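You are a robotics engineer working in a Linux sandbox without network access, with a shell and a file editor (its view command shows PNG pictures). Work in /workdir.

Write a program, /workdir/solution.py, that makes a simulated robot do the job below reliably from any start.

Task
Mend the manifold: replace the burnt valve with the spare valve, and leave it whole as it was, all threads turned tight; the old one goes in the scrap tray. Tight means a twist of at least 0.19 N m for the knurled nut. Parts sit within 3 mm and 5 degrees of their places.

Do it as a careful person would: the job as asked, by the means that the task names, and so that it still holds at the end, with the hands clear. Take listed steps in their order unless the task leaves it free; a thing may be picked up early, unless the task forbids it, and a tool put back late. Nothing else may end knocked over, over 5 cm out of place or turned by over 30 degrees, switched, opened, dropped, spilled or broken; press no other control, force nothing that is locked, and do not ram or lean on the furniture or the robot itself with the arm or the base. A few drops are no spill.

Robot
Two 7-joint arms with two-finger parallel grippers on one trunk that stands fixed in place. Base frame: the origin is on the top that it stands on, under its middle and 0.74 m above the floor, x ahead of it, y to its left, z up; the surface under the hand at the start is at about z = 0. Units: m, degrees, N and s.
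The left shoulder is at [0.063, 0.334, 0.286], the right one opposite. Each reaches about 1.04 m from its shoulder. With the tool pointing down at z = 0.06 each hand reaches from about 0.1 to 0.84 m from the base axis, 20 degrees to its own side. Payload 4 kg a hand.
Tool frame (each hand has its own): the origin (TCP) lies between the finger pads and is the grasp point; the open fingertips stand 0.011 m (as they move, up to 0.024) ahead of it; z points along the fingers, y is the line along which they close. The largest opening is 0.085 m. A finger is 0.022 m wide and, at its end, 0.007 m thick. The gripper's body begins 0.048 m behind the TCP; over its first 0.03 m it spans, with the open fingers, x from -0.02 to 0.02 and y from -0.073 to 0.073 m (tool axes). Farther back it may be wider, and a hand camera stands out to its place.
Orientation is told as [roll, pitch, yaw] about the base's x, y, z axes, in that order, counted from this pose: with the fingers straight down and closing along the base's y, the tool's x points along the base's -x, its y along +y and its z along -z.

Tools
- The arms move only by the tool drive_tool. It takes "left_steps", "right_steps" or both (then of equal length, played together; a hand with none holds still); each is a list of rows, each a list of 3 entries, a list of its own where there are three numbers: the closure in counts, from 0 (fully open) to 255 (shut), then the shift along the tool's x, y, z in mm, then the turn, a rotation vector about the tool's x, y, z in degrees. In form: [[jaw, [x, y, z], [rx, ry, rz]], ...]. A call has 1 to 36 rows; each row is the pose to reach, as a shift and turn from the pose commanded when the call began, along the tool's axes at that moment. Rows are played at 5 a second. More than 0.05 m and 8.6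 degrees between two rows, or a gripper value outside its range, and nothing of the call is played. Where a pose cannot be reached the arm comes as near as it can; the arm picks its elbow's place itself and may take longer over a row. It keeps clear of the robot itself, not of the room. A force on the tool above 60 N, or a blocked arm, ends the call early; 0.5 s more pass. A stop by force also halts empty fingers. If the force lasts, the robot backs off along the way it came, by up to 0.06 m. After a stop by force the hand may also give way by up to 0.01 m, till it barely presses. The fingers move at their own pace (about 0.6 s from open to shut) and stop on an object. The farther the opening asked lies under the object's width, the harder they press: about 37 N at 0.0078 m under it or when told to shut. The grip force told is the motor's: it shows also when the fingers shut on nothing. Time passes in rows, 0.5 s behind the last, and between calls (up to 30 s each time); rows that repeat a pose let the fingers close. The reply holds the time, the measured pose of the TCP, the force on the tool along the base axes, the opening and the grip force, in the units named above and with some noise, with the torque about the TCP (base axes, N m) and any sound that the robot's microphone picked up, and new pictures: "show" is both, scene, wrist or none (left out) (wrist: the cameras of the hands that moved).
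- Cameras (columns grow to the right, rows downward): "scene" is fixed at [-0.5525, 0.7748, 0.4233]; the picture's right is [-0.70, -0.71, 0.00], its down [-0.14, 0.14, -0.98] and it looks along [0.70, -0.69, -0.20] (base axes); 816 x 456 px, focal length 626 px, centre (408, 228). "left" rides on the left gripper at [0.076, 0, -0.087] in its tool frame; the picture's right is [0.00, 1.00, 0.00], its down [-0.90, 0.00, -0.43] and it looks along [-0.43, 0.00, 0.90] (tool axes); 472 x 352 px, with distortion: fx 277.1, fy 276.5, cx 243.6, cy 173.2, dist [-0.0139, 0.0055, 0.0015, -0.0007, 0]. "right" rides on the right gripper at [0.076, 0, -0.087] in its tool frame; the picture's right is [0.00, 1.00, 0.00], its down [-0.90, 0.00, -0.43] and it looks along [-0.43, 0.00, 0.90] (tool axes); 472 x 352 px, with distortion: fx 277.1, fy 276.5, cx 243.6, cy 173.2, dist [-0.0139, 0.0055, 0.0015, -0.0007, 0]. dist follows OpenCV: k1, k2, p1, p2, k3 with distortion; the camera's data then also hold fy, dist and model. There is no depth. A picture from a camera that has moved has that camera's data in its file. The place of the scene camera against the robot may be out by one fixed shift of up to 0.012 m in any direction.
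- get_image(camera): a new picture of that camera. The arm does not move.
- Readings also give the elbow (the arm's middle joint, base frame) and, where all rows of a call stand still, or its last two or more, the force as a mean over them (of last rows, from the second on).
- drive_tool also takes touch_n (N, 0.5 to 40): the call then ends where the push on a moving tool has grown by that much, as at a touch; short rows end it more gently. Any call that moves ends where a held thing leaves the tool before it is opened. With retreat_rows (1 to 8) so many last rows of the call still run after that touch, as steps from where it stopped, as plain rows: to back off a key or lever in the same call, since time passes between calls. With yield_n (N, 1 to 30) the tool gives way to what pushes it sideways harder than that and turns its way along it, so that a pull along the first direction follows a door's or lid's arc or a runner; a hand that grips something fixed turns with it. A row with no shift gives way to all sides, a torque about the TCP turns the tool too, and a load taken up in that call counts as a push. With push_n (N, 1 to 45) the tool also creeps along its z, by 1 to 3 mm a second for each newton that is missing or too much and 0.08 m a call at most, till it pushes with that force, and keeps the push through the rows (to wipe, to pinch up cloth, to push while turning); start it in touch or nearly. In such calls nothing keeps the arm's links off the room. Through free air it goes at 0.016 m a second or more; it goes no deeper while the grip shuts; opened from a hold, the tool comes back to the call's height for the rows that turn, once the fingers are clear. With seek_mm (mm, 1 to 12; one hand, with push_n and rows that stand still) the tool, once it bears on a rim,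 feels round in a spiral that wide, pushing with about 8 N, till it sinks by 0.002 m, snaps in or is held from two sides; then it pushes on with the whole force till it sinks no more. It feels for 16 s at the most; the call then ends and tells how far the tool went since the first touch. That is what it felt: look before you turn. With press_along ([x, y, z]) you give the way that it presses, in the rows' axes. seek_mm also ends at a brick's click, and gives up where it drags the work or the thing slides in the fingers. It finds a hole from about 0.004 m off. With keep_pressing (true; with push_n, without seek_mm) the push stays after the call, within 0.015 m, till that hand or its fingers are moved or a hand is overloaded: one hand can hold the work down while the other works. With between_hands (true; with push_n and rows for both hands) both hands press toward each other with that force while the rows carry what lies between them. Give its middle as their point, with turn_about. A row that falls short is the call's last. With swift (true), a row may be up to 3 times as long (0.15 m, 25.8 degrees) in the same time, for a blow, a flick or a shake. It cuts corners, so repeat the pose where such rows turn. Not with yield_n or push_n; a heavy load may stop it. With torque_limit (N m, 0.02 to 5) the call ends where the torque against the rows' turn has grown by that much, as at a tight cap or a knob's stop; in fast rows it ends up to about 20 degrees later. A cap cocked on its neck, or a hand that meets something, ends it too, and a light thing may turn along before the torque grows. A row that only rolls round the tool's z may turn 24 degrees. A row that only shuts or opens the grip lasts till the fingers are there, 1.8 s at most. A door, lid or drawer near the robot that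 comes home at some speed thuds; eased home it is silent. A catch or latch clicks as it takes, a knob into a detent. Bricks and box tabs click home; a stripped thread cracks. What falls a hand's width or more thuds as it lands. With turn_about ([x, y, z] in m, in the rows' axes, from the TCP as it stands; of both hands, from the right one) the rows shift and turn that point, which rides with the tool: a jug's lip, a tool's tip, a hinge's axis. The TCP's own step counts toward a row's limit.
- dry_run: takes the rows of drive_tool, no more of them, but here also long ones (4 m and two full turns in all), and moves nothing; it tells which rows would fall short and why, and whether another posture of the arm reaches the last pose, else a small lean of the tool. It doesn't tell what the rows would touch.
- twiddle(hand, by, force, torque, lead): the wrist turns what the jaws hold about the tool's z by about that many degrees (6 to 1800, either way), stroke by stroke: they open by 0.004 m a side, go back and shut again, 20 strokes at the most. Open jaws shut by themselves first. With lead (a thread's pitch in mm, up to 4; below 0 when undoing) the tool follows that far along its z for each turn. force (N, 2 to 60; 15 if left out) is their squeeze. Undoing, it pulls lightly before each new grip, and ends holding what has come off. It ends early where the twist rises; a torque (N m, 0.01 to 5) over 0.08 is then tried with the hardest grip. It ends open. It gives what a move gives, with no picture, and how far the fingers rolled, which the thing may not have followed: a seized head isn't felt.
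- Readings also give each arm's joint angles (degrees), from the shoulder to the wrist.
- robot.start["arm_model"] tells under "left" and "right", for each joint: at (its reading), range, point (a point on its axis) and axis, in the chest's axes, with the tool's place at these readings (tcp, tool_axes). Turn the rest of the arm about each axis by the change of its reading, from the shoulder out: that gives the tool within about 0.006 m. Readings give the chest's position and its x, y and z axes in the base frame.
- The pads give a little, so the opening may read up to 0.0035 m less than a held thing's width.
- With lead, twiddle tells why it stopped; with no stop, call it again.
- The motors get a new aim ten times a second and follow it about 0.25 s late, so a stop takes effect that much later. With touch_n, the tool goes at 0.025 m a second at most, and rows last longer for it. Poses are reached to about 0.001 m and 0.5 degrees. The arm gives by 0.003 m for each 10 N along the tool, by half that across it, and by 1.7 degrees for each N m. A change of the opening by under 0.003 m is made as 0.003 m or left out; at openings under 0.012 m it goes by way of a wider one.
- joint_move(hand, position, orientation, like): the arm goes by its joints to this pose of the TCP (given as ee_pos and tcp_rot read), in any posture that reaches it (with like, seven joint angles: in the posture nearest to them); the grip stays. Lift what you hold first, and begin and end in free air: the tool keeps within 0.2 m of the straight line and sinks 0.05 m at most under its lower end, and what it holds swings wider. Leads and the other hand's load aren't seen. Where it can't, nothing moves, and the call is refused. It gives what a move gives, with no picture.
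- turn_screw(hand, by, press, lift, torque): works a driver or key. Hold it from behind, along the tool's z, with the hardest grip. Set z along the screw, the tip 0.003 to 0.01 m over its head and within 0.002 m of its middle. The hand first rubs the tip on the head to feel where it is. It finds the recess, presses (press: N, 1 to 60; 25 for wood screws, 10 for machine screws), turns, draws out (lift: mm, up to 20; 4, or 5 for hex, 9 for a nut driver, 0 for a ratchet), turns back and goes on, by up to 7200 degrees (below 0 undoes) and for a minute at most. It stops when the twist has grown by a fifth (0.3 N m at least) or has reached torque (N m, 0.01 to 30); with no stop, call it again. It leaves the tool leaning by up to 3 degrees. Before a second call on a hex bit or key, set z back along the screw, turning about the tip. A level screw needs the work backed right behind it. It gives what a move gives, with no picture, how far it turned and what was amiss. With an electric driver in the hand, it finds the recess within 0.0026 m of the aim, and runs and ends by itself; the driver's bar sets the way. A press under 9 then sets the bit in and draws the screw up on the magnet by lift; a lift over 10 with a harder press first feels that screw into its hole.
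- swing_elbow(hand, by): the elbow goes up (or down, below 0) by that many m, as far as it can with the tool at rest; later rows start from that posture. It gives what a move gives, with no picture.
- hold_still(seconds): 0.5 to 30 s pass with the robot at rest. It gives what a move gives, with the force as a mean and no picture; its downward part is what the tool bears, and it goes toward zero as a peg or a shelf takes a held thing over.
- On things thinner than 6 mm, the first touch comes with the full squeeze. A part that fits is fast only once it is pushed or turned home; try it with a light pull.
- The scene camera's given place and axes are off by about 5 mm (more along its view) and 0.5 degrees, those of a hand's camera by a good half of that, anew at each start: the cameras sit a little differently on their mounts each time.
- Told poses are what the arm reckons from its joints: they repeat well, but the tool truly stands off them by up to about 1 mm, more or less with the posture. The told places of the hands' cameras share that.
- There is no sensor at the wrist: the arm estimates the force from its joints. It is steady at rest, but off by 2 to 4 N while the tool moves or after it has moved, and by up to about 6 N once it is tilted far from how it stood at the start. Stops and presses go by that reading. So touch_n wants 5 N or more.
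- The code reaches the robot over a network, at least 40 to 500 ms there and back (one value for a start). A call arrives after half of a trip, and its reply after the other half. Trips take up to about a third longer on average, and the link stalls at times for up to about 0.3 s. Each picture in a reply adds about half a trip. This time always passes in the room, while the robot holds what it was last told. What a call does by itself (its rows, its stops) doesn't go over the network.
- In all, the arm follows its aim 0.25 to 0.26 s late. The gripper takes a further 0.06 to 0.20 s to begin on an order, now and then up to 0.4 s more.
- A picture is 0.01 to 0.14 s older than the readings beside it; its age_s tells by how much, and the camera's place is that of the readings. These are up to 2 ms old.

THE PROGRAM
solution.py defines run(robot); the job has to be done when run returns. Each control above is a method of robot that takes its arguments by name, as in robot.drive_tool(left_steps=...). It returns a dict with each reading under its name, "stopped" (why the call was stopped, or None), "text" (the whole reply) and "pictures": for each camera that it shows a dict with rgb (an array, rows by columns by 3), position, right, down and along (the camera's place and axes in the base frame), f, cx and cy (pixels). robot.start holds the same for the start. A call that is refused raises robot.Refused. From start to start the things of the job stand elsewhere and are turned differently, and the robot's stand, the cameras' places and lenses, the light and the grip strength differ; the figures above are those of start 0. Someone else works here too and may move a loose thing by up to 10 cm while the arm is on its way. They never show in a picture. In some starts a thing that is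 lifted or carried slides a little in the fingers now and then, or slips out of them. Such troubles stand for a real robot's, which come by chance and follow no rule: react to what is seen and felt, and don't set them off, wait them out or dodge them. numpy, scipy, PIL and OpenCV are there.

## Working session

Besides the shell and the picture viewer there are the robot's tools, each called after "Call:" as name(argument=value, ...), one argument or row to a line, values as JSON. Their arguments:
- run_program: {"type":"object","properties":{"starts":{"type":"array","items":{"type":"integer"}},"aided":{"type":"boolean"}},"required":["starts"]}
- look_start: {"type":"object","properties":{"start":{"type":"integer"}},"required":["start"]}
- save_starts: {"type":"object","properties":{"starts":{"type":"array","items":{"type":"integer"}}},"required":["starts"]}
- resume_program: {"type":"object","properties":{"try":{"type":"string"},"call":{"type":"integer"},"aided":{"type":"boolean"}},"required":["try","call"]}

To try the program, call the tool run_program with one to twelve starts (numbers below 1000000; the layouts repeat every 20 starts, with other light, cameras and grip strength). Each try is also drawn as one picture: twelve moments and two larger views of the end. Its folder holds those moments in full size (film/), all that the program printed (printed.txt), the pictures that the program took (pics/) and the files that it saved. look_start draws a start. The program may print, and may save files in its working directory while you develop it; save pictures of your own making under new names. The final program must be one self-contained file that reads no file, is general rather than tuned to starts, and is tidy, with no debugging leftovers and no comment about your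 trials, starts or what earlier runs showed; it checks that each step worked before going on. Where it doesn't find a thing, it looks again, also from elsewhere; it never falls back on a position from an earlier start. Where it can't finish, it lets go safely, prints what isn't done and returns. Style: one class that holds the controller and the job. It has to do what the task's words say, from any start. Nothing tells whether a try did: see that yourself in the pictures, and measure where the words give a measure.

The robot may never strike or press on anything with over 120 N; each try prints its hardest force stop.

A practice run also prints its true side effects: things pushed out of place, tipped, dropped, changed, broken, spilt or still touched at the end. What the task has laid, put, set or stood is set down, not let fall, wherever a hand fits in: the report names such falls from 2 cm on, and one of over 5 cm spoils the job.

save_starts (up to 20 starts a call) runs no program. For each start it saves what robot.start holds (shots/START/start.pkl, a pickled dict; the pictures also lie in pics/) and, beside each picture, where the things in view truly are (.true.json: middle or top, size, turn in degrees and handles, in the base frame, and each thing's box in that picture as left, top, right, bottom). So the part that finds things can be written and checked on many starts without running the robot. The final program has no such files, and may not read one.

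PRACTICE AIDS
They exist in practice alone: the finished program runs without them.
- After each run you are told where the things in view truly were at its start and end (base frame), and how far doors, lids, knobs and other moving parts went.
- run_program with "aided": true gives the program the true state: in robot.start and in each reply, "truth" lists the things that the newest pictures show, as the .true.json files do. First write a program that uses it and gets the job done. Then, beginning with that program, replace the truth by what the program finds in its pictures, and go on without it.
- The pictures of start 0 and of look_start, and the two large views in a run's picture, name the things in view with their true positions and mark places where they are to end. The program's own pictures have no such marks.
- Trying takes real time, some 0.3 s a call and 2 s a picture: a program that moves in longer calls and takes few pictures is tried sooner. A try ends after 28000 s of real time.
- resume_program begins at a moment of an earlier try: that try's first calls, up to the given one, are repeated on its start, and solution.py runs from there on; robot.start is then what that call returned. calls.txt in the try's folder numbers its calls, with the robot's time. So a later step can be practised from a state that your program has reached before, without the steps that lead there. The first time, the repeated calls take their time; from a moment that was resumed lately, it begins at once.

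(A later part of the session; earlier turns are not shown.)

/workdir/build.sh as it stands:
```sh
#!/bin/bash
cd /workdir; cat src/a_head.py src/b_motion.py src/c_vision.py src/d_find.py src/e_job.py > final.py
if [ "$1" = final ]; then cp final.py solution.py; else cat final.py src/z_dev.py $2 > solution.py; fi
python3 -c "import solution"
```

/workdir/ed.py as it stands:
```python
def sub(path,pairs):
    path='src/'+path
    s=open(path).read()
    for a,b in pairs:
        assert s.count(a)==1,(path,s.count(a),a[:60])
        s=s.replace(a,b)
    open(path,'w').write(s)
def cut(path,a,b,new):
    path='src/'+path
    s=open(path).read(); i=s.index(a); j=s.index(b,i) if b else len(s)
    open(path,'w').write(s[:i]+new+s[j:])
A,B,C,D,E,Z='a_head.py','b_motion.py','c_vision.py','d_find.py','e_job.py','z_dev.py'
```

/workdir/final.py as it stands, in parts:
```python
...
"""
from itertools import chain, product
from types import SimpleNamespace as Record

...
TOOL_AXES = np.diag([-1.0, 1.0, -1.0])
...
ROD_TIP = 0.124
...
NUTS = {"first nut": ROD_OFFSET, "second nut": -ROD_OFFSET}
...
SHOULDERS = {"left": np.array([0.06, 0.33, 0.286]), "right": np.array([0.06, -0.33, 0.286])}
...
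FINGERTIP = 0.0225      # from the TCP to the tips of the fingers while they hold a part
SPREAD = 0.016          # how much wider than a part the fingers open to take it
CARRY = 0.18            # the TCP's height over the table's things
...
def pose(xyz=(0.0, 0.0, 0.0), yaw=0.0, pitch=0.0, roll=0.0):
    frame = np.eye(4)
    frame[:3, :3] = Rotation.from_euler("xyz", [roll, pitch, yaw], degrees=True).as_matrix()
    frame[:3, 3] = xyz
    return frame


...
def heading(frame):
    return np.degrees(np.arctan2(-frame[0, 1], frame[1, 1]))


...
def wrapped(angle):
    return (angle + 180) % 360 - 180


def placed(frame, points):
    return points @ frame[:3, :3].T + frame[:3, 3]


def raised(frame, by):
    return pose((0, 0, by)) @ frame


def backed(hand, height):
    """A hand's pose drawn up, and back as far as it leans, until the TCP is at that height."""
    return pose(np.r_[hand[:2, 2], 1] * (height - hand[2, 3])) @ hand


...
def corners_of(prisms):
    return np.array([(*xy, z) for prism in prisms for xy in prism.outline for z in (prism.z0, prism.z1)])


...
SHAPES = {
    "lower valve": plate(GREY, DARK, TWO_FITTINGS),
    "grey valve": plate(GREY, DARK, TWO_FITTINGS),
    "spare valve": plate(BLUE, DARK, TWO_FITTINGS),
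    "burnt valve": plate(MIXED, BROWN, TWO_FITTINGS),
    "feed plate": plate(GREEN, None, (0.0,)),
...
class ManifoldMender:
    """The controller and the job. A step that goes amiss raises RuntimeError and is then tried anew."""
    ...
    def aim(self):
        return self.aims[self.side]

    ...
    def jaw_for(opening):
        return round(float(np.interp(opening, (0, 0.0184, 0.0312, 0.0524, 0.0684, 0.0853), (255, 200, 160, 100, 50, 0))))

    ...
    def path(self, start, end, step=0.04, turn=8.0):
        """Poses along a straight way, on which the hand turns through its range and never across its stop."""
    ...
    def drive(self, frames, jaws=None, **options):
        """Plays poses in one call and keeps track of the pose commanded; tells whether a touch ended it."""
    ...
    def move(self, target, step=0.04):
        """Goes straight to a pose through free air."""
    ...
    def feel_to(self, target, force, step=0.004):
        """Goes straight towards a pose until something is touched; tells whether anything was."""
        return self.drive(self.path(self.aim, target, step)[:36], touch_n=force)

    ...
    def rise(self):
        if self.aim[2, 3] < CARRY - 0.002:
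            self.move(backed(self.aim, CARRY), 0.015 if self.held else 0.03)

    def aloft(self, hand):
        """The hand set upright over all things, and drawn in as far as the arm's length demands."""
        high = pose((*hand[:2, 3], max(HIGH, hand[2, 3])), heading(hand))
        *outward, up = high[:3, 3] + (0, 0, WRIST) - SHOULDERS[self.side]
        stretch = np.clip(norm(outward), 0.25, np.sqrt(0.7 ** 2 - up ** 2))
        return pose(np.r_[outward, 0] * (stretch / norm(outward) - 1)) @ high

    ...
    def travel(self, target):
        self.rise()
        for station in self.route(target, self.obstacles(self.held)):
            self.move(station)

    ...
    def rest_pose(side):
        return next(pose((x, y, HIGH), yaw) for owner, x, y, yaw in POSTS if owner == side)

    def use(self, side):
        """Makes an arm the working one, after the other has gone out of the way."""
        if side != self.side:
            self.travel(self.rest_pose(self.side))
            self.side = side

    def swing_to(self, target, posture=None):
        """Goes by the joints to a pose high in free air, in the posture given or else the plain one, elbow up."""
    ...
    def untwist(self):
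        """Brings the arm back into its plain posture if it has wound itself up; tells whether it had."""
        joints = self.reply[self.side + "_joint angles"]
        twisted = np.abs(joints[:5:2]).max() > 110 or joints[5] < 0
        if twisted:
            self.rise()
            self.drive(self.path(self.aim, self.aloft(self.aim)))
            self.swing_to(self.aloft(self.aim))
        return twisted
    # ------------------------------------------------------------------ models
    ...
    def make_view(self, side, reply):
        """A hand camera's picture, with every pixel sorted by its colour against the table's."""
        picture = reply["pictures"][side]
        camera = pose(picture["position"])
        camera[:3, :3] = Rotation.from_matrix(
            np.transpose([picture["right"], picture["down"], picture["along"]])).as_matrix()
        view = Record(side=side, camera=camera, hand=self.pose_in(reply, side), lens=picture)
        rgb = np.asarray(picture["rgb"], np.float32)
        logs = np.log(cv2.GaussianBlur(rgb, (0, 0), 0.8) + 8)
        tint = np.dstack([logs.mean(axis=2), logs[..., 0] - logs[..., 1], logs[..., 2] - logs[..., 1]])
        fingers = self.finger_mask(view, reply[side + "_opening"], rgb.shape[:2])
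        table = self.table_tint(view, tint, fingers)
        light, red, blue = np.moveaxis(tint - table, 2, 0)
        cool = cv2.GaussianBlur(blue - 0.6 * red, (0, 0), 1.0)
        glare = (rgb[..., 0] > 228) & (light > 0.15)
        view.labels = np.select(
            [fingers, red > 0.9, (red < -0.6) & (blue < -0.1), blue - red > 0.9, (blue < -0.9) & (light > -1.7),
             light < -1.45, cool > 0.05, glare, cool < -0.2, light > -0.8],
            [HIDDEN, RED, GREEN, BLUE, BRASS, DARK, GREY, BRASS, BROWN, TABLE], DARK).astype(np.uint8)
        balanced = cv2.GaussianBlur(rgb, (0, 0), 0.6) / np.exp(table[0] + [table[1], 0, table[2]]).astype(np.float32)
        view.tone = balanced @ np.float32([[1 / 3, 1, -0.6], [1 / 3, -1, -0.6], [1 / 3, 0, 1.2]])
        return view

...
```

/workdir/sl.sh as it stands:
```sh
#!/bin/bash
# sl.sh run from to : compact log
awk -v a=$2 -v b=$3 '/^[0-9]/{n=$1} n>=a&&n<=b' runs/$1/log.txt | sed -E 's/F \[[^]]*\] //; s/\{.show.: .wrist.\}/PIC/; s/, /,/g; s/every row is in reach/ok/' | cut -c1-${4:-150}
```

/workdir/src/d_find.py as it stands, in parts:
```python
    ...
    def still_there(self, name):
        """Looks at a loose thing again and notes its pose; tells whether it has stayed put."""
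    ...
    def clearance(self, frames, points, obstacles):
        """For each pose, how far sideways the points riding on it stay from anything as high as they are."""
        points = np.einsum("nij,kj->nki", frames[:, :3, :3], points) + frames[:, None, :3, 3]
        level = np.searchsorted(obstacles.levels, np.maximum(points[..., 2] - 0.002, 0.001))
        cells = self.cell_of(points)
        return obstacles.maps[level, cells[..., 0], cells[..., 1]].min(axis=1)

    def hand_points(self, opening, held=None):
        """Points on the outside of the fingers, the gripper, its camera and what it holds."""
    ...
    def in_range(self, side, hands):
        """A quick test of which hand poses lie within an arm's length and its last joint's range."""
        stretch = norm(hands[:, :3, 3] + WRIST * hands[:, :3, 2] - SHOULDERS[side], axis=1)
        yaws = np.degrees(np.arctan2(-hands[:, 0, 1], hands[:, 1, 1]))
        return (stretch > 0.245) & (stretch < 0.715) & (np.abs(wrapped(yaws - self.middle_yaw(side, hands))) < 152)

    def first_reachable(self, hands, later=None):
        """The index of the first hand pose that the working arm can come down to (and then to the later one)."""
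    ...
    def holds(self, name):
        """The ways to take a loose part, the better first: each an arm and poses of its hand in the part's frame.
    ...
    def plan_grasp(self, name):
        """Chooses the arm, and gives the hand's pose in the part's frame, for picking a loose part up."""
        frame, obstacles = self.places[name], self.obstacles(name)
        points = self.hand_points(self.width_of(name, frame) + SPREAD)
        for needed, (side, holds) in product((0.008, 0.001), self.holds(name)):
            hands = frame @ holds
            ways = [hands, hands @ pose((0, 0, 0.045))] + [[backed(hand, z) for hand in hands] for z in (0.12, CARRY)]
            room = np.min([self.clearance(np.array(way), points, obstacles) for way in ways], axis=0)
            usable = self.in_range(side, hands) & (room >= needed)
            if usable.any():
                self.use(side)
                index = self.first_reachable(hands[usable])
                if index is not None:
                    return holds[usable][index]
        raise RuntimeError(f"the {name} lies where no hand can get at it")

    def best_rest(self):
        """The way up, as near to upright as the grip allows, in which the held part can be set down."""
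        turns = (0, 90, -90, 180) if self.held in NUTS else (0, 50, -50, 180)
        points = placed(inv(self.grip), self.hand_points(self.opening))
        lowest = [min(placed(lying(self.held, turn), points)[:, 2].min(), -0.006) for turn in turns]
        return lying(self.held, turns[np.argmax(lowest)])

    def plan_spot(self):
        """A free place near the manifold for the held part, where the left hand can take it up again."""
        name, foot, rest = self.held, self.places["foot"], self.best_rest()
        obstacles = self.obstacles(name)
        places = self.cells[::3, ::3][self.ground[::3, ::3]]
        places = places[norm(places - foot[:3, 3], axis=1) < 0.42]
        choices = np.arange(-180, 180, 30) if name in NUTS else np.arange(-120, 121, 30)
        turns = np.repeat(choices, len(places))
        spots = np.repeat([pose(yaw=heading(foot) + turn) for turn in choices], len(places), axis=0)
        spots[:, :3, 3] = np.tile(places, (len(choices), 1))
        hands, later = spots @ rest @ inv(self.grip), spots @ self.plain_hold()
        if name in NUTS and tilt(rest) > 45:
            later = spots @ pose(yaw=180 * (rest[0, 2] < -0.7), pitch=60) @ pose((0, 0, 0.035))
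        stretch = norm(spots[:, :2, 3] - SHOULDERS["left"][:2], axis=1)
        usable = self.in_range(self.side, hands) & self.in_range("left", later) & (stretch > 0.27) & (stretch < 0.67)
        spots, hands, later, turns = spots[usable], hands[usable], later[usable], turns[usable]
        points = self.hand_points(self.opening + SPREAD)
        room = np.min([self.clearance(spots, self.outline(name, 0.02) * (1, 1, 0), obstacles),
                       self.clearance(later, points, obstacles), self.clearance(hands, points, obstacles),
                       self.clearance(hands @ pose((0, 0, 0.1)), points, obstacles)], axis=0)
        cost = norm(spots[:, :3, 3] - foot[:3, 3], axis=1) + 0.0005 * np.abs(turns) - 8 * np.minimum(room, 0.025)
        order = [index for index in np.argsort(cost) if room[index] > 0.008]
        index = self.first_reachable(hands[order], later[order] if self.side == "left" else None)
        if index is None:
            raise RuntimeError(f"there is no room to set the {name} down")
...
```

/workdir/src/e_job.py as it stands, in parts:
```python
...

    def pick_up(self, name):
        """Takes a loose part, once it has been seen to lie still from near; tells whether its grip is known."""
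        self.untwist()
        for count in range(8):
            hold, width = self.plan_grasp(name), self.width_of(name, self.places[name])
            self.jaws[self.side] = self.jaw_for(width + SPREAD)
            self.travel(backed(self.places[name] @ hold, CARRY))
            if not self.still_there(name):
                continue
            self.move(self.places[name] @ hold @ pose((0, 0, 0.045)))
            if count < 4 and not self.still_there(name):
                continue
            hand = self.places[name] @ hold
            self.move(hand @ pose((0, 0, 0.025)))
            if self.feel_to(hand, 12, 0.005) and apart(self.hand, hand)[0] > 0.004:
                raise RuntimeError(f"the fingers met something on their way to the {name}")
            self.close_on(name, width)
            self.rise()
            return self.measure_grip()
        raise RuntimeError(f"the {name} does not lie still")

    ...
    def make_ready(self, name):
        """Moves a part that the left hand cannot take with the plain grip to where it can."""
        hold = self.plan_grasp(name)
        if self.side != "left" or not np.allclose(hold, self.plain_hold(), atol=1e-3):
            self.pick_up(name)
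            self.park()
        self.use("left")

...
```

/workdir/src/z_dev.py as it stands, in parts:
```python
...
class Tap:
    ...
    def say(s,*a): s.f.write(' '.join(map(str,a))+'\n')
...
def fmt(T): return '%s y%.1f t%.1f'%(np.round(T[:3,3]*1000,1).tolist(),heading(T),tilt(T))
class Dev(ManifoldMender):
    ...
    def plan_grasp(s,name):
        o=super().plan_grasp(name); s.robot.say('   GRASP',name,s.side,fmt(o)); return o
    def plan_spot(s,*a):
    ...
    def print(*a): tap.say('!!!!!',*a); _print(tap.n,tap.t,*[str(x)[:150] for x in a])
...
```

```bash
cd /workdir; cat > p2.py <<'E'
exec(open('ed.py').read())
sub(C,[('(red < -0.6) & (blue < -0.1), blue - red > 0.9, (blue < -0.9) & (light > -1.7),','(red < -0.25) & (blue < -0.1), blue - red > 0.75, (blue < -0.85) & (light > -1.75),')])
sub(A,[('from itertools import chain, product\n','from contextlib import suppress\nfrom itertools import chain, product\n')])
sub(B,[('''            self.travel(self.rest_pose(self.side))
            self.side = side
''','''            self.travel(self.rest_pose(self.side))
            self.untwist()
            self.side = side
'''),
('''            self.swing_to(self.aloft(self.aim))
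        return twisted''','''            with suppress(self.robot.Refused):
                self.swing_to(self.aloft(self.aim))
        return twisted''')])
sub(D,[('''        """Chooses the arm, and gives the hand's pose in the part's frame, for picking a loose part up."""''',
'''        """Chooses the arm for picking a loose part up; gives the hand's pose in the part's frame, or None."""'''),
('''                    return holds[usable][index]
        raise RuntimeError(f"the {name} lies where no hand can get at it")
''','''                    return holds[usable][index]
        return None

    def ways_out(self, name, obstacles):
        """The shifts along which a hemmed-in part can slide, those that give it most room first."""
        frame, outline, worth = self.places[name], self.outline(name, 0), {}
        for distance, angle in product((0.05, 0.08, 0.12), np.radians(range(0, 360, 30))):
            shift = distance * np.array([np.cos(angle), np.sin(angle), 0])
            way = np.array([pose(shift * gone / distance) @ raised(frame, 0.003) for gone in np.linspace(0.03, distance, 6)])
            room = self.clearance(way, outline, obstacles)
            head_room = self.clearance(np.array([pose((*way[-1, :2, 3], 0.07))]), np.zeros((1, 3)), obstacles)[0]
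            stretch = min(norm((way[-1, :3, 3] - shoulder)[:2]) for shoulder in SHOULDERS.values())
            if room.min() > 0 and stretch < 0.6:
                worth[tuple(shift)] = min(head_room, 0.1) + 2 * min(room[-1], 0.04) - 0.2 * distance
        return [np.array(shift) for shift in sorted(worth, key=worth.get, reverse=True)]

    def plan_drag(self, name):
        """Chooses the arm; gives the pose of its shut hand on a hemmed-in part, and the shift that frees it."""
        obstacles, points = self.obstacles(name), self.hand_points(0)
        middle = raised(pose(placed(self.places[name], corners_of(SHAPES[name][:1])).mean(axis=0)), 0.005)
        hands = np.array([middle @ pose(yaw=yaw, pitch=lean) @ pose((-0.011 * np.sign(lean), 0, FINGERTIP))
                          for lean in (0, 15, -15, 30, -30, 45) for yaw in range(0, 360, 30)])
        approach = [np.array([backed(hand, height) for hand in hands]) for height in (0.12, CARRY)]
        for shift, side in product(self.ways_out(name, obstacles)[:8], SHOULDERS):
            way = [pose(share * shift) @ hands for share in np.linspace(0, 1, 5)]
            room = np.min([self.clearance(frames, points, obstacles) for frames in approach + way], axis=0)
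            usable = self.in_range(side, hands) & self.in_range(side, way[-1]) & (room > 0.001)
            if usable.any():
                self.use(side)
                index = self.first_reachable(hands[usable], way[-1][usable])
                if index is not None:
                    return hands[usable][index], shift
        raise RuntimeError(f"the {name} lies where no hand can get at it")
''')])
sub(E,[('''    def pick_up(self, name):''','''    def drag_clear(self, name):
        """Presses the shut fingers on a part that is hemmed in, and draws it out into the open."""
        hand, shift = self.plan_drag(name)
        self.jaws[self.side] = 255
        self.travel(backed(hand, CARRY))
        if not self.still_there(name):
            return
        self.move(raised(hand, 0.04))
        self.feel_to(raised(hand, -0.01), 6)
        self.drive(self.path(self.aim, pose(shift) @ self.aim, 0.005), push_n=10,
                   press_along=(TOOL_AXES @ -self.aim[2, :3]).tolist())
        self.places[name] = pose(shift) @ self.places[name]
        self.fallen.add(name)
        self.move(raised(self.aim, 0.04))
        self.rise()
        self.still_there(name)

    def pick_up(self, name):'''),
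('''            self.jaws[self.side] = self.jaw_for(width + SPREAD)
            self.travel(backed(self.places[name] @ hold, CARRY))
''','''            if hold is None:
                self.drag_clear(name)
                continue
            self.jaws[self.side] = self.jaw_for(width + SPREAD)
            self.travel(backed(self.places[name] @ hold, CARRY))
'''),
('''        if self.side != "left" or not np.allclose(hold''','''        if hold is None or self.side != "left" or not np.allclose(hold''')])
sub(Z,[("s.robot.say('   GRASP',name,s.side,fmt(o)); return o","s.robot.say('   GRASP',name,s.side,'none' if o is None else fmt(o)); return o\n    def plan_drag(s,name):\n        o=super().plan_drag(name); s.robot.say('   DRAG',name,s.side,fmt(o[0]),o[1].round(3)); return o")])
E
python3 p2.py; cat > x2.py <<'E'

# chaos: let parts go near the manifold
import zlib
_drive=ManifoldMender.drive
def chaos_drive(s,frames,jaws=None,**o):
    if not hasattr(s,'rng'):
        s.rng=np.random.default_rng(zlib.crc32(np.asarray(s.robot.start['pictures']['left']['rgb']).tobytes())+SEED); s.drops={}
    n=s.held
    if n and not jaws and not o and len(frames)>1 and s.drops.get(n,0)<1 and 'foot' in s.places and s.rng.random()<(PN if n in NUTS else PP):
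        fine=[s.aim]+list(frames); fine=[f for a,b in zip(fine,fine[1:]) for f in s.path(a,b,0.006)]
        ok=[k for k,f in enumerate(fine) if (f@s.grip)[2,3]>ROD_TIP+0.004 and (f@s.grip)[2,3]<0.2 and 0.002<norm((f@s.grip-s.seats[n])[:2,3])<RADIUS]
        if ok:
            s.drops[n]=s.drops.get(n,0)+1
            f=fine[s.rng.choice(ok)]; _drive(s,s.path(s.aim,f))
            s.held=None; _drive(s,[f,f,f],[s.jaw_for(s.opening+0.02)]*3); s.places[n]=s.hand@s.grip; s.fallen.add(n)
            r=s.robot.drive_tool(**{s.side+'_steps':[[s.jaws[s.side],[0,0,0],[0,0,0]]]*5},show='both')
            M=s.places['foot']; nm='knurled nut' if n in NUTS else n
            tr=[(np.round(placed(inv(M),np.array(t['centre']))*1000).tolist(),round(wrapped(t['yaw']-180-heading(M))),t['tilt']) for t in r['truth'] if t['name']==nm and 'centre' in t]
            print('CHAOS',n,np.round((inv(M)@s.places[n])[:3,3]*1000).tolist(),'->',tr)
            raise RuntimeError('dropped')
    return _drive(s,frames,jaws,**o)
Dev.drive=chaos_drive
SEED=0; PN=0.25; PP=0.6; RADIUS=0.06
E
./build.sh dev x2.py
```

```text
(no output)
```

Call:
run_program(
  starts=[15,20,21,22,23,25,29,31,32,34],
  aided=true,
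)

```text
start 15: the program ran to its end; ended at 1305 s after 588 calls; force stops 0; side effects: valve high was dropped, not set down; valve new was dropped, not set down; valve end was dropped, not set down; picture: runs/015_start15/film.png
truly, at the start (base frame, m): grey valve middle [0.19, -0.161, 0.037], turned -90.0 degrees; spare valve middle [0.306, -0.323, 0.009], turned -135.0 degrees; feed plate middle [0.19, -0.144, 0.07], turned -90.0 degrees; grey valve middle [0.19, -0.161, 0.087], turned -90.0 degrees; end cover middle [0.19, -0.15, 0.104], turned -90.0 degrees; knurled nut middle [0.19, -0.122, 0.12], turned -90.0 degrees; knurled nut middle [0.19, -0.178, 0.12], turned -90.0 degrees; burnt valve middle [0.19, -0.161, 0.053], turned -90.0 degrees; scrap tray top [0.22, 0.1, 0.004], turned -90.0 degrees; valve leaflet middle [0.562, -0.159, 0.133], turned -86.0 degrees
truly, at the end (base frame, m): grey valve middle [0.19, -0.16, 0.037], turned -90.0 degrees; spare valve middle [0.191, -0.161, 0.053], turned -90.0 degrees; feed plate middle [0.19, -0.145, 0.07], turned -90.0 degrees; grey valve middle [0.189, -0.161, 0.087], turned -90.0 degrees; end cover middle [0.19, -0.151, 0.104], turned -90.0 degrees; knurled nut middle [0.19, -0.122, 0.12], turned 110.0 degrees; knurled nut middle [0.19, -0.178, 0.12], turned 108.0 degrees; burnt valve middle [0.222, 0.099, 0.013], turned -90.0 degrees; scrap tray top [0.22, 0.1, 0.004], turned -90.0 degrees; scrap tray middle [0.22, 0.1, 0.015], turned -90.0 degrees; valve leaflet middle [0.562, -0.159, 0.133], turned -86.0 degrees
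118 328.8 CHAOS grey valve [5.0, 3.0, 154.0] -> [([-10.0, 0.0, 37.0], 0, 0), ([14.0, 64.0, 14.0], -10, 170)]
118 328.8 Setback: dropped.
148 411.7 CHAOS feed plate [18.0, 10.0, 154.0] -> [([38.0, 138.0, 18.0], 16, 14)]
148 411.7 Setback: dropped.
157 426.7 Setback: the burnt valve slipped out of the fingers.
172 447.4 CHAOS burnt valve [19.0, 6.0, 157.0] -> [([-61.0, 82.0, 22.0], 0, 12)]
172 447.4 Setback: dropped.
179 457.8 Setback: the fingers did not close on the burnt valve.
188 470.8 Setback: the fingers did not close on the burnt valve.
197 484.5 Setback: the fingers did not close on the burnt valve.
274 600.9 CHAOS spare valve [-46.0, -34.0, 153.0] -> [([-89.0, -143.0, 9.0], 6, 0)]
274 600.9 Setback: dropped.
471 922.6 CHAOS end cover [21.0, -31.0, 153.0] -> [([42.0, -71.0, 8.0], 3, 180)]
471 922.6 Setback: dropped.
588 1305.3 The manifold is mended.

start 20: the program ran to its end; ended at 1399 s after 505 calls; force stops 0; side effects: none; picture: runs/015_start20/film.png
truly, at the start (base frame, m): grey valve middle [0.24, -0.161, 0.037], turned -90.0 degrees; spare valve middle [0.219, -0.52, 0.009], turned -152.0 degrees; feed plate middle [0.24, -0.144, 0.07], turned -90.0 degrees; grey valve middle [0.24, -0.161, 0.087], turned -90.0 degrees; end cover middle [0.24, -0.15, 0.104], turned -90.0 degrees; knurled nut middle [0.24, -0.122, 0.12], turned -90.0 degrees; knurled nut middle [0.24, -0.178, 0.12], turned -90.0 degrees; burnt valve middle [0.24, -0.161, 0.053], turned -90.0 degrees; valve leaflet middle [0.561, 0.025, 0.133], turned -97.0 degrees; scrap tray middle [0.27, 0.1, 0.015], turned -90.0 degrees
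truly, at the end (base frame, m): grey valve middle [0.24, -0.16, 0.037], turned -90.0 degrees; spare valve middle [0.239, -0.161, 0.054], turned -90.0 degrees; feed plate middle [0.24, -0.144, 0.071], turned -89.0 degrees; grey valve middle [0.149, -0.183, 0.025], turned -121.0 degrees; end cover middle [0.145, -0.175, 0.008], turned -85.0 degrees; knurled nut middle [0.114, -0.113, 0.009], turned 24.0 degrees; burnt valve middle [0.269, 0.103, 0.013], turned -90.0 degrees
78 203.5 CHAOS first nut [28.0, 7.0, 154.0] -> [([-28.0, -0.0, 120.0], 0, 0)]
78 203.5 Setback: dropped.
142 367.9 CHAOS end cover [-45.0, 8.0, 153.0] -> [([-24.0, 94.0, 8.0], 5, 180)]
142 367.9 Setback: dropped.
251 560.4 CHAOS feed plate [13.0, 9.0, 154.0] -> [([-4.0, 150.0, 16.0], 17, 155)]
251 560.4 Setback: dropped.
350 758.1 CHAOS grey valve [-17.0, 3.0, 154.0] -> [([-10.0, -0.0, 37.0], 0, 0), ([-32.0, 91.0, 25.0], -31, 180)]
350 758.1 Setback: dropped.
386 883.1 Setback: the grey valve was not found.
404 948.2 Setback: the grey valve lies where no hand can get at it.
437 1102.3 Setback: the grey valve was not found.
470 1245.0 Setback: the grey valve was not found.
503 1389.3 Setback: the grey valve was not found.
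505 1398.5 Not done: fitting the grey valve, fitting the end cover, screwing on the first nut, screwing on the second nut.

start 21: the program ran to its end; ended at 1529 s after 447 calls; force stops 0; side effects: valve feed was dropped, not set down; valve high was dropped, not set down; valve nut was dropped, not set down; picture: runs/015_start21/film.png
truly, at the start (base frame, m): grey valve middle [0.24, -0.061, 0.037], turned -90.0 degrees; spare valve middle [0.233, -0.268, 0.009], turned 7.0 degrees; feed plate middle [0.24, -0.044, 0.07], turned -90.0 degrees; grey valve middle [0.24, -0.061, 0.087], turned -90.0 degrees; end cover middle [0.24, -0.05, 0.104], turned -90.0 degrees; knurled nut middle [0.24, -0.022, 0.12], turned -90.0 degrees; knurled nut middle [0.24, -0.078, 0.12], turned -90.0 degrees; burnt valve middle [0.24, -0.061, 0.053], turned -90.0 degrees; scrap tray top [0.27, 0.2, 0.004], turned -90.0 degrees; valve leaflet middle [0.586, -0.107, 0.133], turned -81.0 degrees; scrap tray middle [0.27, 0.2, 0.015], turned -90.0 degrees
truly, at the end (base frame, m): grey valve middle [0.24, -0.061, 0.037], turned -90.0 degrees; spare valve middle [0.233, -0.268, 0.009], turned 7.0 degrees; feed plate middle [0.167, -0.026, 0.025], turned -96.0 degrees; grey valve middle [0.153, -0.056, 0.02], turned -36.0 degrees; end cover middle [0.356, -0.155, 0.008], turned -90.0 degrees; knurled nut middle [0.357, -0.046, 0.009], turned 132.0 degrees; knurled nut middle [0.154, -0.08, 0.009], turned -25.0 degrees; burnt valve middle [0.234, -0.063, 0.124], turned -70.0 degrees; scrap tray top [0.27, 0.2, 0.004], turned -90.0 degrees
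75 259.0 CHAOS second nut [-28.0, 58.0, 154.0] -> [([3.0, -117.0, 9.0], -138, 0), ([-30.0, 86.0, 9.0], 65, 180)]
75 259.0 Setback: dropped.
107 314.6 CHAOS grey valve [36.0, 36.0, 153.0] -> [([-11.0, 0.0, 37.0], 0, 0), ([-5.0, 83.0, 19.0], 54, 156)]
107 314.6 Setback: dropped.
119 336.3 CHAOS feed plate [-3.0, 3.0, 153.0] -> [([24.0, 73.0, 25.0], -6, 155)]
119 336.3 Setback: dropped.
147 385.6 CHAOS burnt valve [5.0, 1.0, 155.0] -> [([-13.0, 6.0, 124.0], 20, 14)]
147 385.6 Setback: dropped.
205 594.2 Setback: the burnt valve was not found.
265 807.3 Setback: the burnt valve was not found.
330 1072.7 Setback: the burnt valve was not found.
411 1364.6 Setback: the burnt valve lies where no hand can get at it.
445 1518.1 Setback: the burnt valve was not found.
447 1528.4 Not done: scrapping the burnt valve, fitting the spare valve, fitting the feed plate, fitting the grey valve, fitting the end cover, screwing on the f

start 22: the program ran to its end; ended at 538 s after 222 calls; force stops 0; side effects: valve burnt was dropped, not set down; valve feed was dropped, not set down; valve end was dropped, not set down; valve nut was dropped, not set down; picture: runs/015_start22/film.png
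truly, at the start (base frame, m): grey valve middle [0.24, -0.16, 0.037], turned -90.0 degrees; spare valve middle [0.224, -0.343, 0.009], turned -28.0 degrees; feed plate middle [0.24, -0.144, 0.07], turned -90.0 degrees; grey valve middle [0.24, -0.161, 0.087], turned -90.0 degrees; end cover middle [0.24, -0.15, 0.104], turned -90.0 degrees; knurled nut middle [0.24, -0.122, 0.12], turned -90.0 degrees; knurled nut middle [0.24, -0.178, 0.12], turned -90.0 degrees; burnt valve middle [0.24, -0.16, 0.053], turned -90.0 degrees; scrap tray top [0.27, 0.1, 0.004], turned -90.0 degrees; valve leaflet middle [0.533, -0.007, 0.133], turned -91.0 degrees; scrap tray middle [0.27, 0.1, 0.015], turned -90.0 degrees
truly, at the end (base frame, m): grey valve middle [0.24, -0.16, 0.037], turned -90.0 degrees; spare valve middle [0.224, -0.343, 0.009], turned -28.0 degrees; feed plate middle [0.404, -0.112, 0.009], turned -109.0 degrees; grey valve middle [0.134, 0.051, 0.009], turned -92.0 degrees; end cover middle [0.33, -0.224, 0.008], turned -99.0 degrees; knurled nut middle [0.054, -0.114, 0.011], turned -137.0 degrees; knurled nut middle [0.125, -0.084, 0.009], turned 16.0 degrees; burnt valve middle [0.158, -0.082, 0.017], turned 112.0 degrees; scrap tray top [0.27, 0.1, 0.004], turned -90.0 degrees
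51 166.1 CHAOS first nut [36.0, 49.0, 153.0] -> [([37.0, 186.0, 11.0], -47, 44), ([-28.0, 0.0, 120.0], 0, 0)]
51 166.1 Setback: dropped.
113 322.6 CHAOS end cover [-31.0, -38.0, 153.0] -> [([-75.0, -89.0, 8.0], -9, 180)]
113 322.6 Setback: dropped.
157 434.3 CHAOS feed plate [16.0, -31.0, 153.0] -> [([37.0, -164.0, 9.0], -19, 0)]
157 434.3 Setback: dropped.
185 480.8 CHAOS burnt valve [41.0, 13.0, 160.0] -> [([95.0, 76.0, 20.0], -168, 14)]
185 480.8 Setback: dropped.
199 503.3 Setback: there is no room to set the burnt valve down.
201 503.3 Setback: there is no room to set the burnt valve down.
203 503.3 Setback: there is no room to set the burnt valve down.
205 503.3 Setback: there is no room to set the burnt valve down.
207 503.3 Setback: there is no room to set the burnt valve down.
209 503.3 Setback: there is no room to set the burnt valve down.
211 503.3 Setback: there is no room to set the burnt valve down.
213 503.3 Setback: there is no room to set the burnt valve down.
215 503.3 Setback: there is no room to set the burnt valve down.
217 503.3 Setback: there is no room to set the burnt valve down.
219 503.3 Setback: there is no room to set the burnt valve down.
222 538.2 Not done: scrapping the burnt valve, fitting the spare valve, fitting the feed plate, fitting the grey valve, fitting the end cover, screwing on the f

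start 23: the program ran to its end; ended at 480 s after 219 calls; force stops 0; side effects: valve burnt is still touched; valve burnt was dropped, not set down; picture: runs/015_start23/film.png
truly, at the start (base frame, m): grey valve middle [0.19, -0.061, 0.037], turned -90.0 degrees; spare valve middle [0.288, -0.257, 0.009], turned -108.0 degrees; feed plate middle [0.19, -0.044, 0.07], turned -90.0 degrees; grey valve middle [0.19, -0.061, 0.087], turned -90.0 degrees; end cover middle [0.19, -0.05, 0.104], turned -90.0 degrees; knurled nut middle [0.19, -0.022, 0.12], turned -90.0 degrees; knurled nut middle [0.19, -0.078, 0.12], turned -90.0 degrees; burnt valve middle [0.19, -0.061, 0.053], turned -90.0 degrees; scrap tray top [0.22, 0.2, 0.004], turned -90.0 degrees; valve leaflet middle [0.473, 0.071, 0.133], turned -86.0 degrees; scrap tray middle [0.22, 0.2, 0.015], turned -90.0 degrees
truly, at the end (base frame, m): grey valve middle [0.19, -0.061, 0.037], turned -90.0 degrees; spare valve middle [0.288, -0.257, 0.009], turned -108.0 degrees; feed plate middle [0.085, -0.192, 0.009], turned 0.0 degrees; grey valve middle [0.333, -0.118, 0.009], turned -132.0 degrees; end cover middle [0.336, 0.053, 0.008], turned 73.0 degrees; knurled nut middle [0.187, -0.192, 0.009], turned 15.0 degrees; knurled nut middle [0.066, -0.12, 0.009], turned 15.0 degrees; burnt valve middle [0.066, -0.025, 0.021], turned -116.0 degrees; scrap tray top [0.22, 0.2, 0.004], turned -90.0 degrees; valve leaflet middle [0.473, 0.071, 0.133], turned -86.0 degrees; scrap tray middle [0.22, 0.2, 0.015], turned -90.0 degrees
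98 284.3 Setback: the end cover is not seen on top of the stack.
111 300.8 CHAOS end cover [14.0, -18.0, 153.0] -> [([103.0, -145.0, 8.0], 163, 0)]
111 300.8 Setback: dropped.
136 365.5 CHAOS grey valve [-8.0, -25.0, 154.0] -> [([-12.0, 1.0, 37.0], 0, 0), ([-68.0, -142.0, 9.0], -42, 0)]
136 365.5 Setback: dropped.
170 413.6 CHAOS burnt valve [5.0, 2.0, 155.0] -> [([24.0, 125.0, 21.0], -27, 131)]
170 413.6 Setback: dropped.
178 424.6 Setback: the fingers did not close on the burnt valve.
187 437.2 Setback: the fingers did not close on the burnt valve.
196 449.8 Setback: the fingers did not close on the burnt valve.
206 463.0 Setback: the fingers did not close on the burnt valve.
215 475.4 Setback: the fingers did not close on the burnt valve.
219 480.3 Not done: scrapping the burnt valve, fitting the spare valve, fitting the feed plate, fitting the grey valve, fitting the end cover, screwing on the f

start 25: the program ran to its end; ended at 474 s after 191 calls; force stops 0; side effects: valve burnt was dropped, not set down; valve feed was dropped, not set down; valve nut was dropped, not set down; valve end was dropped, not set down; picture: runs/015_start25/film.png
truly, at the start (base frame, m): grey valve middle [0.24, -0.061, 0.037], turned -90.0 degrees; spare valve middle [0.123, -0.183, 0.009], turned 129.0 degrees; feed plate middle [0.24, -0.044, 0.07], turned -90.0 degrees; grey valve middle [0.24, -0.061, 0.087], turned -90.0 degrees; end cover middle [0.24, -0.05, 0.104], turned -90.0 degrees; knurled nut middle [0.24, -0.022, 0.12], turned -90.0 degrees; knurled nut middle [0.24, -0.078, 0.12], turned -90.0 degrees; burnt valve middle [0.24, -0.061, 0.053], turned -90.0 degrees; valve leaflet middle [0.498, 0.047, 0.133], turned -72.0 degrees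; scrap tray middle [0.27, 0.2, 0.015], turned -90.0 degrees
truly, at the end (base frame, m): grey valve middle [0.239, -0.06, 0.037], turned -91.0 degrees; spare valve middle [0.121, -0.184, 0.009], turned 131.0 degrees; feed plate middle [0.011, -0.102, 0.009], turned -172.0 degrees; grey valve middle [0.236, -0.238, 0.009], turned -90.0 degrees; end cover middle [0.423, -0.112, 0.008], turned -70.0 degrees; knurled nut middle [0.127, -0.047, 0.009], turned 100.0 degrees; knurled nut middle [0.173, -0.046, 0.014], turned 19.0 degrees; burnt valve middle [0.148, -0.154, 0.017], turned -47.0 degrees; scrap tray top [0.27, 0.2, 0.004], turned -90.0 degrees; valve leaflet middle [0.498, 0.048, 0.133], turned -72.0 degrees; scrap tray middle [0.27, 0.2, 0.015], turned -90.0 degrees
76 269.4 CHAOS second nut [-23.0, 6.0, 154.0] -> [([2.0, 112.0, 9.0], -170, 0), ([-2.0, 86.0, 14.0], 112, 90)]
76 269.4 Setback: dropped.
90 296.6 CHAOS end cover [-32.0, -49.0, 154.0] -> [([-61.0, -183.0, 8.0], 20, 0)]
90 296.6 Setback: dropped.
118 348.3 CHAOS feed plate [16.0, 15.0, 154.0] -> [([-54.0, 229.0, 9.0], -82, 180)]
118 348.3 Setback: dropped.
144 391.3 CHAOS burnt valve [23.0, 8.0, 157.0] -> [([-105.0, 91.0, 17.0], 43, 152)]
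144 391.3 Setback: dropped.
151 404.6 Setback: the fingers did not close on the burnt valve.
160 420.4 Setback: the fingers did not close on the burnt valve.
169 435.5 Setback: the fingers did not close on the burnt valve.
178 451.7 Setback: the fingers did not close on the burnt valve.
187 467.3 Setback: the fingers did not close on the burnt valve.
191 473.4 Not done: scrapping the burnt valve, fitting the spare valve, fitting the feed plate, fitting the grey valve, fitting the end cover, screwing on the f

start 29: the program ran to its end; ended at 1341 s after 464 calls; force stops 0; side effects: valve high was dropped, not set down; valve nut was dropped, not set down; valve feed was dropped, not set down; picture: runs/015_start29/film.png
truly, at the start (base frame, m): grey valve middle [0.19, -0.161, 0.037], turned -90.0 degrees; spare valve middle [0.234, -0.307, 0.009], turned -39.0 degrees; feed plate middle [0.19, -0.144, 0.07], turned -90.0 degrees; grey valve middle [0.19, -0.161, 0.087], turned -90.0 degrees; end cover middle [0.19, -0.15, 0.104], turned -90.0 degrees; knurled nut middle [0.19, -0.122, 0.12], turned -90.0 degrees; knurled nut middle [0.19, -0.178, 0.12], turned -90.0 degrees; burnt valve middle [0.19, -0.161, 0.053], turned -90.0 degrees; scrap tray top [0.22, 0.1, 0.004], turned -90.0 degrees; valve leaflet middle [0.55, -0.141, 0.133], turned -96.0 degrees; scrap tray middle [0.22, 0.1, 0.015], turned -90.0 degrees
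truly, at the end (base frame, m): grey valve middle [0.19, -0.161, 0.037], turned -90.0 degrees; spare valve middle [0.191, -0.161, 0.053], turned -90.0 degrees; feed plate middle [0.19, -0.145, 0.07], turned -89.0 degrees; grey valve middle [0.19, -0.161, 0.087], turned -90.0 degrees; end cover middle [0.189, -0.151, 0.104], turned -90.0 degrees; knurled nut middle [0.19, -0.122, 0.12], turned 113.0 degrees; knurled nut middle [0.19, -0.178, 0.12], turned -151.0 degrees; burnt valve middle [0.219, 0.099, 0.013], turned -90.0 degrees; scrap tray top [0.22, 0.1, 0.004], turned -90.0 degrees; scrap tray middle [0.22, 0.1, 0.015], turned -90.0 degrees; valve leaflet middle [0.55, -0.141, 0.133], turned -96.0 degrees
86 303.1 CHAOS second nut [-22.0, -29.0, 154.0] -> [([-5.0, 122.0, 9.0], 106, 0), ([-10.0, -189.0, 9.0], 161, 180)]
86 303.1 Setback: dropped.
147 416.4 CHAOS feed plate [39.0, -28.0, 154.0] -> [([45.0, -119.0, 25.0], 29, 0)]
147 416.4 Setback: dropped.
238 578.8 CHAOS grey valve [-8.0, -14.0, 153.0] -> [([-11.0, -0.0, 37.0], 0, 0), ([-133.0, -169.0, 9.0], -28, 180)]
238 578.8 Setback: dropped.
464 1340.4 The manifold is mended.

start 31: the program ran to its end; ended at 498 s after 268 calls; force stops 0; side effects: valve nut on the floor; picture: runs/015_start31/film.png
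truly, at the start (base frame, m): grey valve middle [0.24, -0.111, 0.037], turned -90.0 degrees; spare valve middle [0.48, -0.254, 0.009], turned 158.0 degrees; feed plate middle [0.24, -0.094, 0.07], turned -90.0 degrees; grey valve middle [0.24, -0.111, 0.087], turned -90.0 degrees; end cover middle [0.24, -0.1, 0.104], turned -90.0 degrees; knurled nut middle [0.24, -0.072, 0.12], turned -90.0 degrees; knurled nut middle [0.24, -0.128, 0.12], turned -90.0 degrees; burnt valve middle [0.24, -0.111, 0.053], turned -90.0 degrees; scrap tray top [0.27, 0.15, 0.004], turned -90.0 degrees; valve leaflet middle [0.583, 0.039, 0.133], turned -86.0 degrees; scrap tray middle [0.27, 0.15, 0.015], turned -90.0 degrees
truly, at the end (base frame, m): grey valve middle [0.24, -0.111, 0.037], turned -90.0 degrees; spare valve middle [0.116, -0.105, 0.009], turned -90.0 degrees; feed plate middle [0.24, -0.094, 0.07], turned -90.0 degrees; grey valve middle [0.24, -0.111, 0.087], turned -90.0 degrees; end cover middle [0.24, -0.1, 0.104], turned -90.0 degrees; knurled nut middle [0.24, -0.128, 0.12], turned -90.0 degrees; burnt valve middle [0.24, -0.111, 0.053], turned -90.0 degrees; scrap tray top [0.27, 0.15, 0.004], turned -90.0 degrees
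48 103.5 CHAOS spare valve [-41.0, -2.0, 155.0] -> [([-163.0, -42.0, 9.0], -127, 180)]
48 103.5 Setback: dropped.
91 226.6 CHAOS first nut [20.0, -47.0, 154.0] -> [([-608.0, -148.0, 14.0], 180, 90), ([-28.0, -0.0, 120.0], 0, 0)]
91 226.6 Setback: dropped.
129 281.7 Setback: the first nut was not found.
163 335.1 Setback: the first nut was not found.
196 388.0 Setback: the first nut was not found.
229 437.0 Setback: the first nut was not found.
266 495.7 Setback: the first nut was not found.
268 497.8 Not done: unscrewing the first nut, unscrewing the second nut, taking off the end cover, taking off the grey valve, taking off the feed plate, scrappi

start 32: the program ran to its end; ended at 715 s after 363 calls; force stops 0; side effects: none; picture: runs/015_start32/film.png
truly, at the start (base frame, m): grey valve middle [0.24, -0.161, 0.037], turned -90.0 degrees; spare valve middle [0.253, -0.308, 0.009], turned 42.0 degrees; feed plate middle [0.24, -0.144, 0.07], turned -90.0 degrees; grey valve middle [0.24, -0.161, 0.087], turned -90.0 degrees; end cover middle [0.24, -0.15, 0.104], turned -90.0 degrees; knurled nut middle [0.24, -0.122, 0.12], turned -90.0 degrees; knurled nut middle [0.24, -0.178, 0.12], turned -90.0 degrees; burnt valve middle [0.24, -0.161, 0.053], turned -90.0 degrees; valve leaflet middle [0.573, 0.03, 0.133], turned -88.0 degrees; scrap tray middle [0.27, 0.1, 0.015], turned -90.0 degrees
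truly, at the end (base frame, m): grey valve middle [0.24, -0.16, 0.037], turned -90.0 degrees; spare valve middle [0.211, -0.334, 0.009], turned -90.0 degrees; feed plate middle [0.076, -0.204, 0.009], turned -106.0 degrees; grey valve middle [0.138, 0.039, 0.009], turned -90.0 degrees; end cover middle [0.366, -0.083, 0.008], turned -90.0 degrees; knurled nut middle [0.354, -0.18, 0.009], turned 135.0 degrees; knurled nut middle [0.115, -0.119, 0.009], turned 14.0 degrees
131 333.6 CHAOS feed plate [-1.0, 5.0, 153.0] -> [([-56.0, 164.0, 9.0], -15, 180)]
131 333.6 Setback: dropped.
145 353.9 CHAOS burnt valve [23.0, 8.0, 158.0] -> [([-3.0, 10.0, 54.0], 104, 180)]
145 353.9 Setback: dropped.
241 528.5 CHAOS spare valve [-38.0, -2.0, 153.0] -> [([-138.0, 41.0, 9.0], 90, 180)]
241 528.5 Setback: dropped.
255 552.2 Setback: it found no way there; nothing moved.
279 587.5 Setback: it found no way there; nothing moved.
303 624.0 Setback: it found no way there; nothing moved.
327 662.0 Setback: it found no way there; nothing moved.
351 697.5 Setback: it found no way there; nothing moved.
363 715.4 Not done: fitting the spare valve, fitting the feed plate, fitting the grey valve, fitting the end cover, screwing on the first nut, screwing on the s

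start 34: the program ran to its end; ended at 1268 s after 554 calls; force stops 0; side effects: valve feed was dropped, not set down; valve high was dropped, not set down; valve new was dropped, not set down; valve end was dropped, not set down; picture: runs/015_start34/film.png
truly, at the start (base frame, m): grey valve middle [0.24, -0.16, 0.037], turned -90.0 degrees; spare valve middle [0.206, -0.295, 0.009], turned -149.0 degrees; feed plate middle [0.24, -0.144, 0.07], turned -90.0 degrees; grey valve middle [0.24, -0.161, 0.087], turned -90.0 degrees; end cover middle [0.24, -0.15, 0.104], turned -90.0 degrees; knurled nut middle [0.24, -0.122, 0.12], turned -90.0 degrees; knurled nut middle [0.24, -0.178, 0.12], turned -90.0 degrees; burnt valve middle [0.24, -0.16, 0.053], turned -90.0 degrees; scrap tray top [0.27, 0.1, 0.004], turned -90.0 degrees; valve leaflet middle [0.6, -0.011, 0.133], turned -105.0 degrees; scrap tray middle [0.27, 0.1, 0.015], turned -90.0 degrees
truly, at the end (base frame, m): grey valve middle [0.24, -0.161, 0.037], turned -89.0 degrees; spare valve middle [0.239, -0.161, 0.053], turned -90.0 degrees; feed plate middle [0.24, -0.145, 0.07], turned -90.0 degrees; grey valve middle [0.239, -0.161, 0.087], turned -90.0 degrees; end cover middle [0.24, -0.151, 0.104], turned -90.0 degrees; knurled nut middle [0.24, -0.122, 0.12], turned -114.0 degrees; knurled nut middle [0.24, -0.178, 0.12], turned -9.0 degrees; burnt valve middle [0.27, 0.099, 0.013], turned 90.0 degrees; scrap tray top [0.27, 0.1, 0.004], turned -90.0 degrees; scrap tray middle [0.27, 0.1, 0.015], turned -90.0 degrees; valve leaflet middle [0.6, -0.011, 0.133], turned -105.0 degrees
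99 292.5 CHAOS second nut [-49.0, 2.0, 153.0] -> [([41.0, 124.0, 9.0], -134, 0), ([-124.0, 5.0, 9.0], -21, 0)]
99 292.5 Setback: dropped.
129 336.6 CHAOS end cover [22.0, 16.0, 153.0] -> [([75.0, 186.0, 8.0], -13, 180)]
129 336.6 Setback: dropped.
174 426.1 CHAOS feed plate [33.0, 20.0, 153.0] -> [([53.0, 101.0, 17.0], 31, 25)]
174 426.1 Setback: dropped.
226 510.5 CHAOS spare valve [-1.0, -55.0, 153.0] -> [([-9.0, -112.0, 9.0], -19, 0)]
226 510.5 Setback: dropped.
328 684.3 Setback: the hand did not get where it was sent.
366 743.9 CHAOS grey valve [-4.0, 20.0, 153.0] -> [([-12.0, -0.0, 37.0], 1, 0), ([57.0, 157.0, 18.0], -15, 31)]
366 743.9 Setback: dropped.
554 1267.7 The manifold is mended.
```

```bash
cd /workdir; f(){ ./sl.sh $1 $2 $3 ${4:-140} | grep -v 'dry'| sed -E 's/ q \[[^]]*\]//; s/ (valve|plate)//'; }; f 015_start23 171 179; echo; f 015_start25 145 152; echo; f 015_start22 186 200; echo; ./sl.sh 015_start32 248 258 150
```

```text
171 drive l 1 414.6 [0.1886,-0.0451,0.1803] [0.1,0.3,91.4] o 0.0699   
172 drive l 1 415.4 [0.1909,-0.0496,0.1795] [0.1,0.4,89.5] o 0.0699   
173 drive l 1 416.2 [0.1907,-0.0494,0.1793] [0.1,0.4,89.5] o 0.0699 PIC  
   RODS burnt [0.0,-0.2,-17.0] y0.0 t0.9 n14 e0.91 c0.70 ERR [125.2,-34.8,15.6] dyaw 26.8 ttilt 131
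174 drive l 1 418.7 [0.1908,-0.05,0.1794] [0.1,0.4,89.5] o 0.058   
175 drive l 1 419.4 [0.1908,-0.0501,0.1795] [0.1,0.4,89.5] o 0.058 PIC  
   RODS burnt [-0.4,-0.4,-16.7] y0.0 t0.1 n14 e0.90 c0.70 ERR [125.3,-35.3,15.8] dyaw 26.8 ttilt 131
176 drive l 6 422.7 [0.19,-0.0505,0.0701] [0.1,0.3,89.5] o 0.058   
177 drive l 1 423.4 [0.1913,-0.0493,0.0719] [0.2,-0.2,90.0] o 0.058   
178 drive l 1 424.6 [0.1916,-0.0498,0.072] [-0.2,-0.3,90.0] o 0.0   
!!!!! Setback: the fingers did not close on the burnt.
179 drive l 1 425.6 [0.1916,-0.0497,0.072] [-0.2,-0.3,90.0] o 0.012   

145 drive l 1 393.0 [0.232,-0.0265,0.1836] [0.1,0.1,98.6] o 0.0704   
146 drive l 2 394.3 [0.2408,-0.05,0.18] [0.0,-0.1,89.3] o 0.0704   
147 drive l 1 395.4 [0.2406,-0.0497,0.1802] [0.0,0.0,89.4] o 0.0704 PIC  
   RODS burnt [0.4,0.3,-16.9] y-0.4 t0.1 n14 e0.92 c0.71 ERR [91.5,94.0,19.6] dyaw -43.9 ttilt 152
148 drive l 1 398.4 [0.2406,-0.0498,0.1802] [0.0,0.0,89.4] o 0.0584   
149 drive l 1 399.5 [0.2406,-0.0498,0.1802] [0.0,0.0,89.4] o 0.0584 PIC  
   RODS burnt [0.4,0.3,-15.8] y-0.5 t0.4 n14 e0.91 c0.71 ERR [91.5,94.0,20.6] dyaw -44.0 ttilt 152
150 drive l 6 403.1 [0.2403,-0.0496,0.0709] [0.0,-0.1,89.4] o 0.0584   
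151 drive l 1 404.6 [0.2402,-0.0496,0.0712] [0.0,0.0,89.4] o 0.0   
!!!!! Setback: the fingers did not close on the burnt.
152 drive l 1 405.9 [0.2402,-0.0496,0.0712] [0.0,0.0,89.4] o 0.012   

186 drive l 1 482.2 [0.2256,-0.1087,0.1858] [0.0,0.0,106.6] o 0.0703   
187 drive l 1 483.1 [0.2256,-0.1087,0.1858] [0.0,0.0,106.6] o 0.0703 PIC  
   LOC burnt [165.5,-64.0,8.5] y-79.8 t14.8 e0.95 c0.95 ERR [-0.9,0.3,-1.4] dyaw -1.8 ttilt 14
   GRASP burnt left [-20.0,0.0,26.5] y180.0 t0.0
189 drive l 3 487.5 [0.1366,-0.0801,0.1804] [-10.9,-9.9,102.2] o 0.0585   
190 drive l 1 488.4 [0.1367,-0.0805,0.1804] [-10.9,-10.0,102.2] o 0.0585 PIC  
   LOC burnt [167.1,-63.2,8.5] y-79.4 t14.8 e0.99 c0.96 ERR [0.6,1.1,-1.4] dyaw -1.4 ttilt 14
191 drive l 3 491.7 [0.1523,-0.0589,0.0805] [-10.9,-10.3,102.7] o 0.0585   
192 drive l 1 492.7 [0.1521,-0.0589,0.0808] [-10.9,-10.3,102.6] o 0.0585 PIC  
   LOC burnt [167.2,-62.5,8.5] y-79.4 t14.8 e0.91 c0.94 ERR [0.7,1.8,-1.4] dyaw -1.4 ttilt 14
193 drive l 1 496.0 [0.1555,-0.0542,0.0615] [-10.9,-10.4,102.6] o 0.0585   
194 drive l 5 497.8 [0.159,-0.049,0.0377] [-10.9,-10.3,102.7] o 0.0585 {'touch_n': 12}  
195 drive l 1 499.6 [0.1586,-0.0493,0.0381] [-10.9,-10.3,102.6] o 0.0422   
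196 drive l 10 502.4 [0.1379,-0.0796,0.1806] [-10.9,-10.3,102.6] o 0.0422   
197 drive l 1 503.3 [0.138,-0.0796,0.1802] [-10.9,-10.3,102.6] o 0.0422 PIC  
   GRIP burnt [-20.9,-0.8,-24.8] y-179.8 t1.7 n1 e0.99 c0.90 ERR [0.3,0.3,0.4] dyaw -1.2 ttilt 14
!!!!! Setback: there is no room to set the burnt down.

248 drive l 1 540.1 [0.1685,-0.2866,0.0713] [-0.2,0.1,179.0] o 0.0579 q [61,65,-50,60,47,73,-104] PIC  
   LOC spare valve [188.2,-287.1,17.7] y-1.1 t180.0 e0.99 c0.99 ERR [0.7,-0.3,0.2] dyaw 179.9 ttilt 180
249 drive l 1 541.9 [0.1674,-0.2866,0.0518] [-0.2,0.1,178.9] o 0.0579 q [61,66,-49,61,47,71,-105]   
250 drive l 5 543.5 [0.1674,-0.2863,0.0263] [-0.2,0.1,178.9] o 0.0579 q [61,68,-48,62,48,68,-105] {'touch_n': 12}  
251 drive l 1 545.2 [0.1677,-0.2864,0.0266] [-0.1,0.1,179.0] o 0.042 q [61,68,-48,62,48,68,-105]   
252 drive l 11 548.0 [0.168,-0.2864,0.1805] [-0.2,0.1,179.0] o 0.042 q [62,58,-52,52,43,85,-100]   
253 drive l 1 548.9 [0.1679,-0.2866,0.18] [-0.1,0.1,179.0] o 0.042 q [62,58,-52,52,43,85,-100] PIC  
   GRIP spare valve [-19.9,-0.7,-8.8] y179.7 t179.7 n1 e1.00 c0.99 ERR [0.3,0.5,0.7] dyaw 179.7 ttilt 180
254 drive l 12 552.2 [0.3294,0.1007,0.3606] [-0.1,-0.1,89.9] o 0.042 q [-13,43,-108,89,42,103,0]   
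255 joint_move REFUSED it found no way there; nothing moved
!!!!! Setback: it found no way there; nothing moved.
256 dry left ok
   SPOT spare valve [212.0,-322.0,17.7] y-90.6 t180.0
257 drive l 12 557.5 [0.2112,-0.3016,0.18] [-0.2,0.1,90.0] o 0.042 q [59,66,-70,44,60,94,-10]   
258 drive l 3 558.7 [0.2114,-0.3025,0.067] [-0.1,0.1,90.0] o 0.042 q [56,74,-68,53,64,83,-14]   
```

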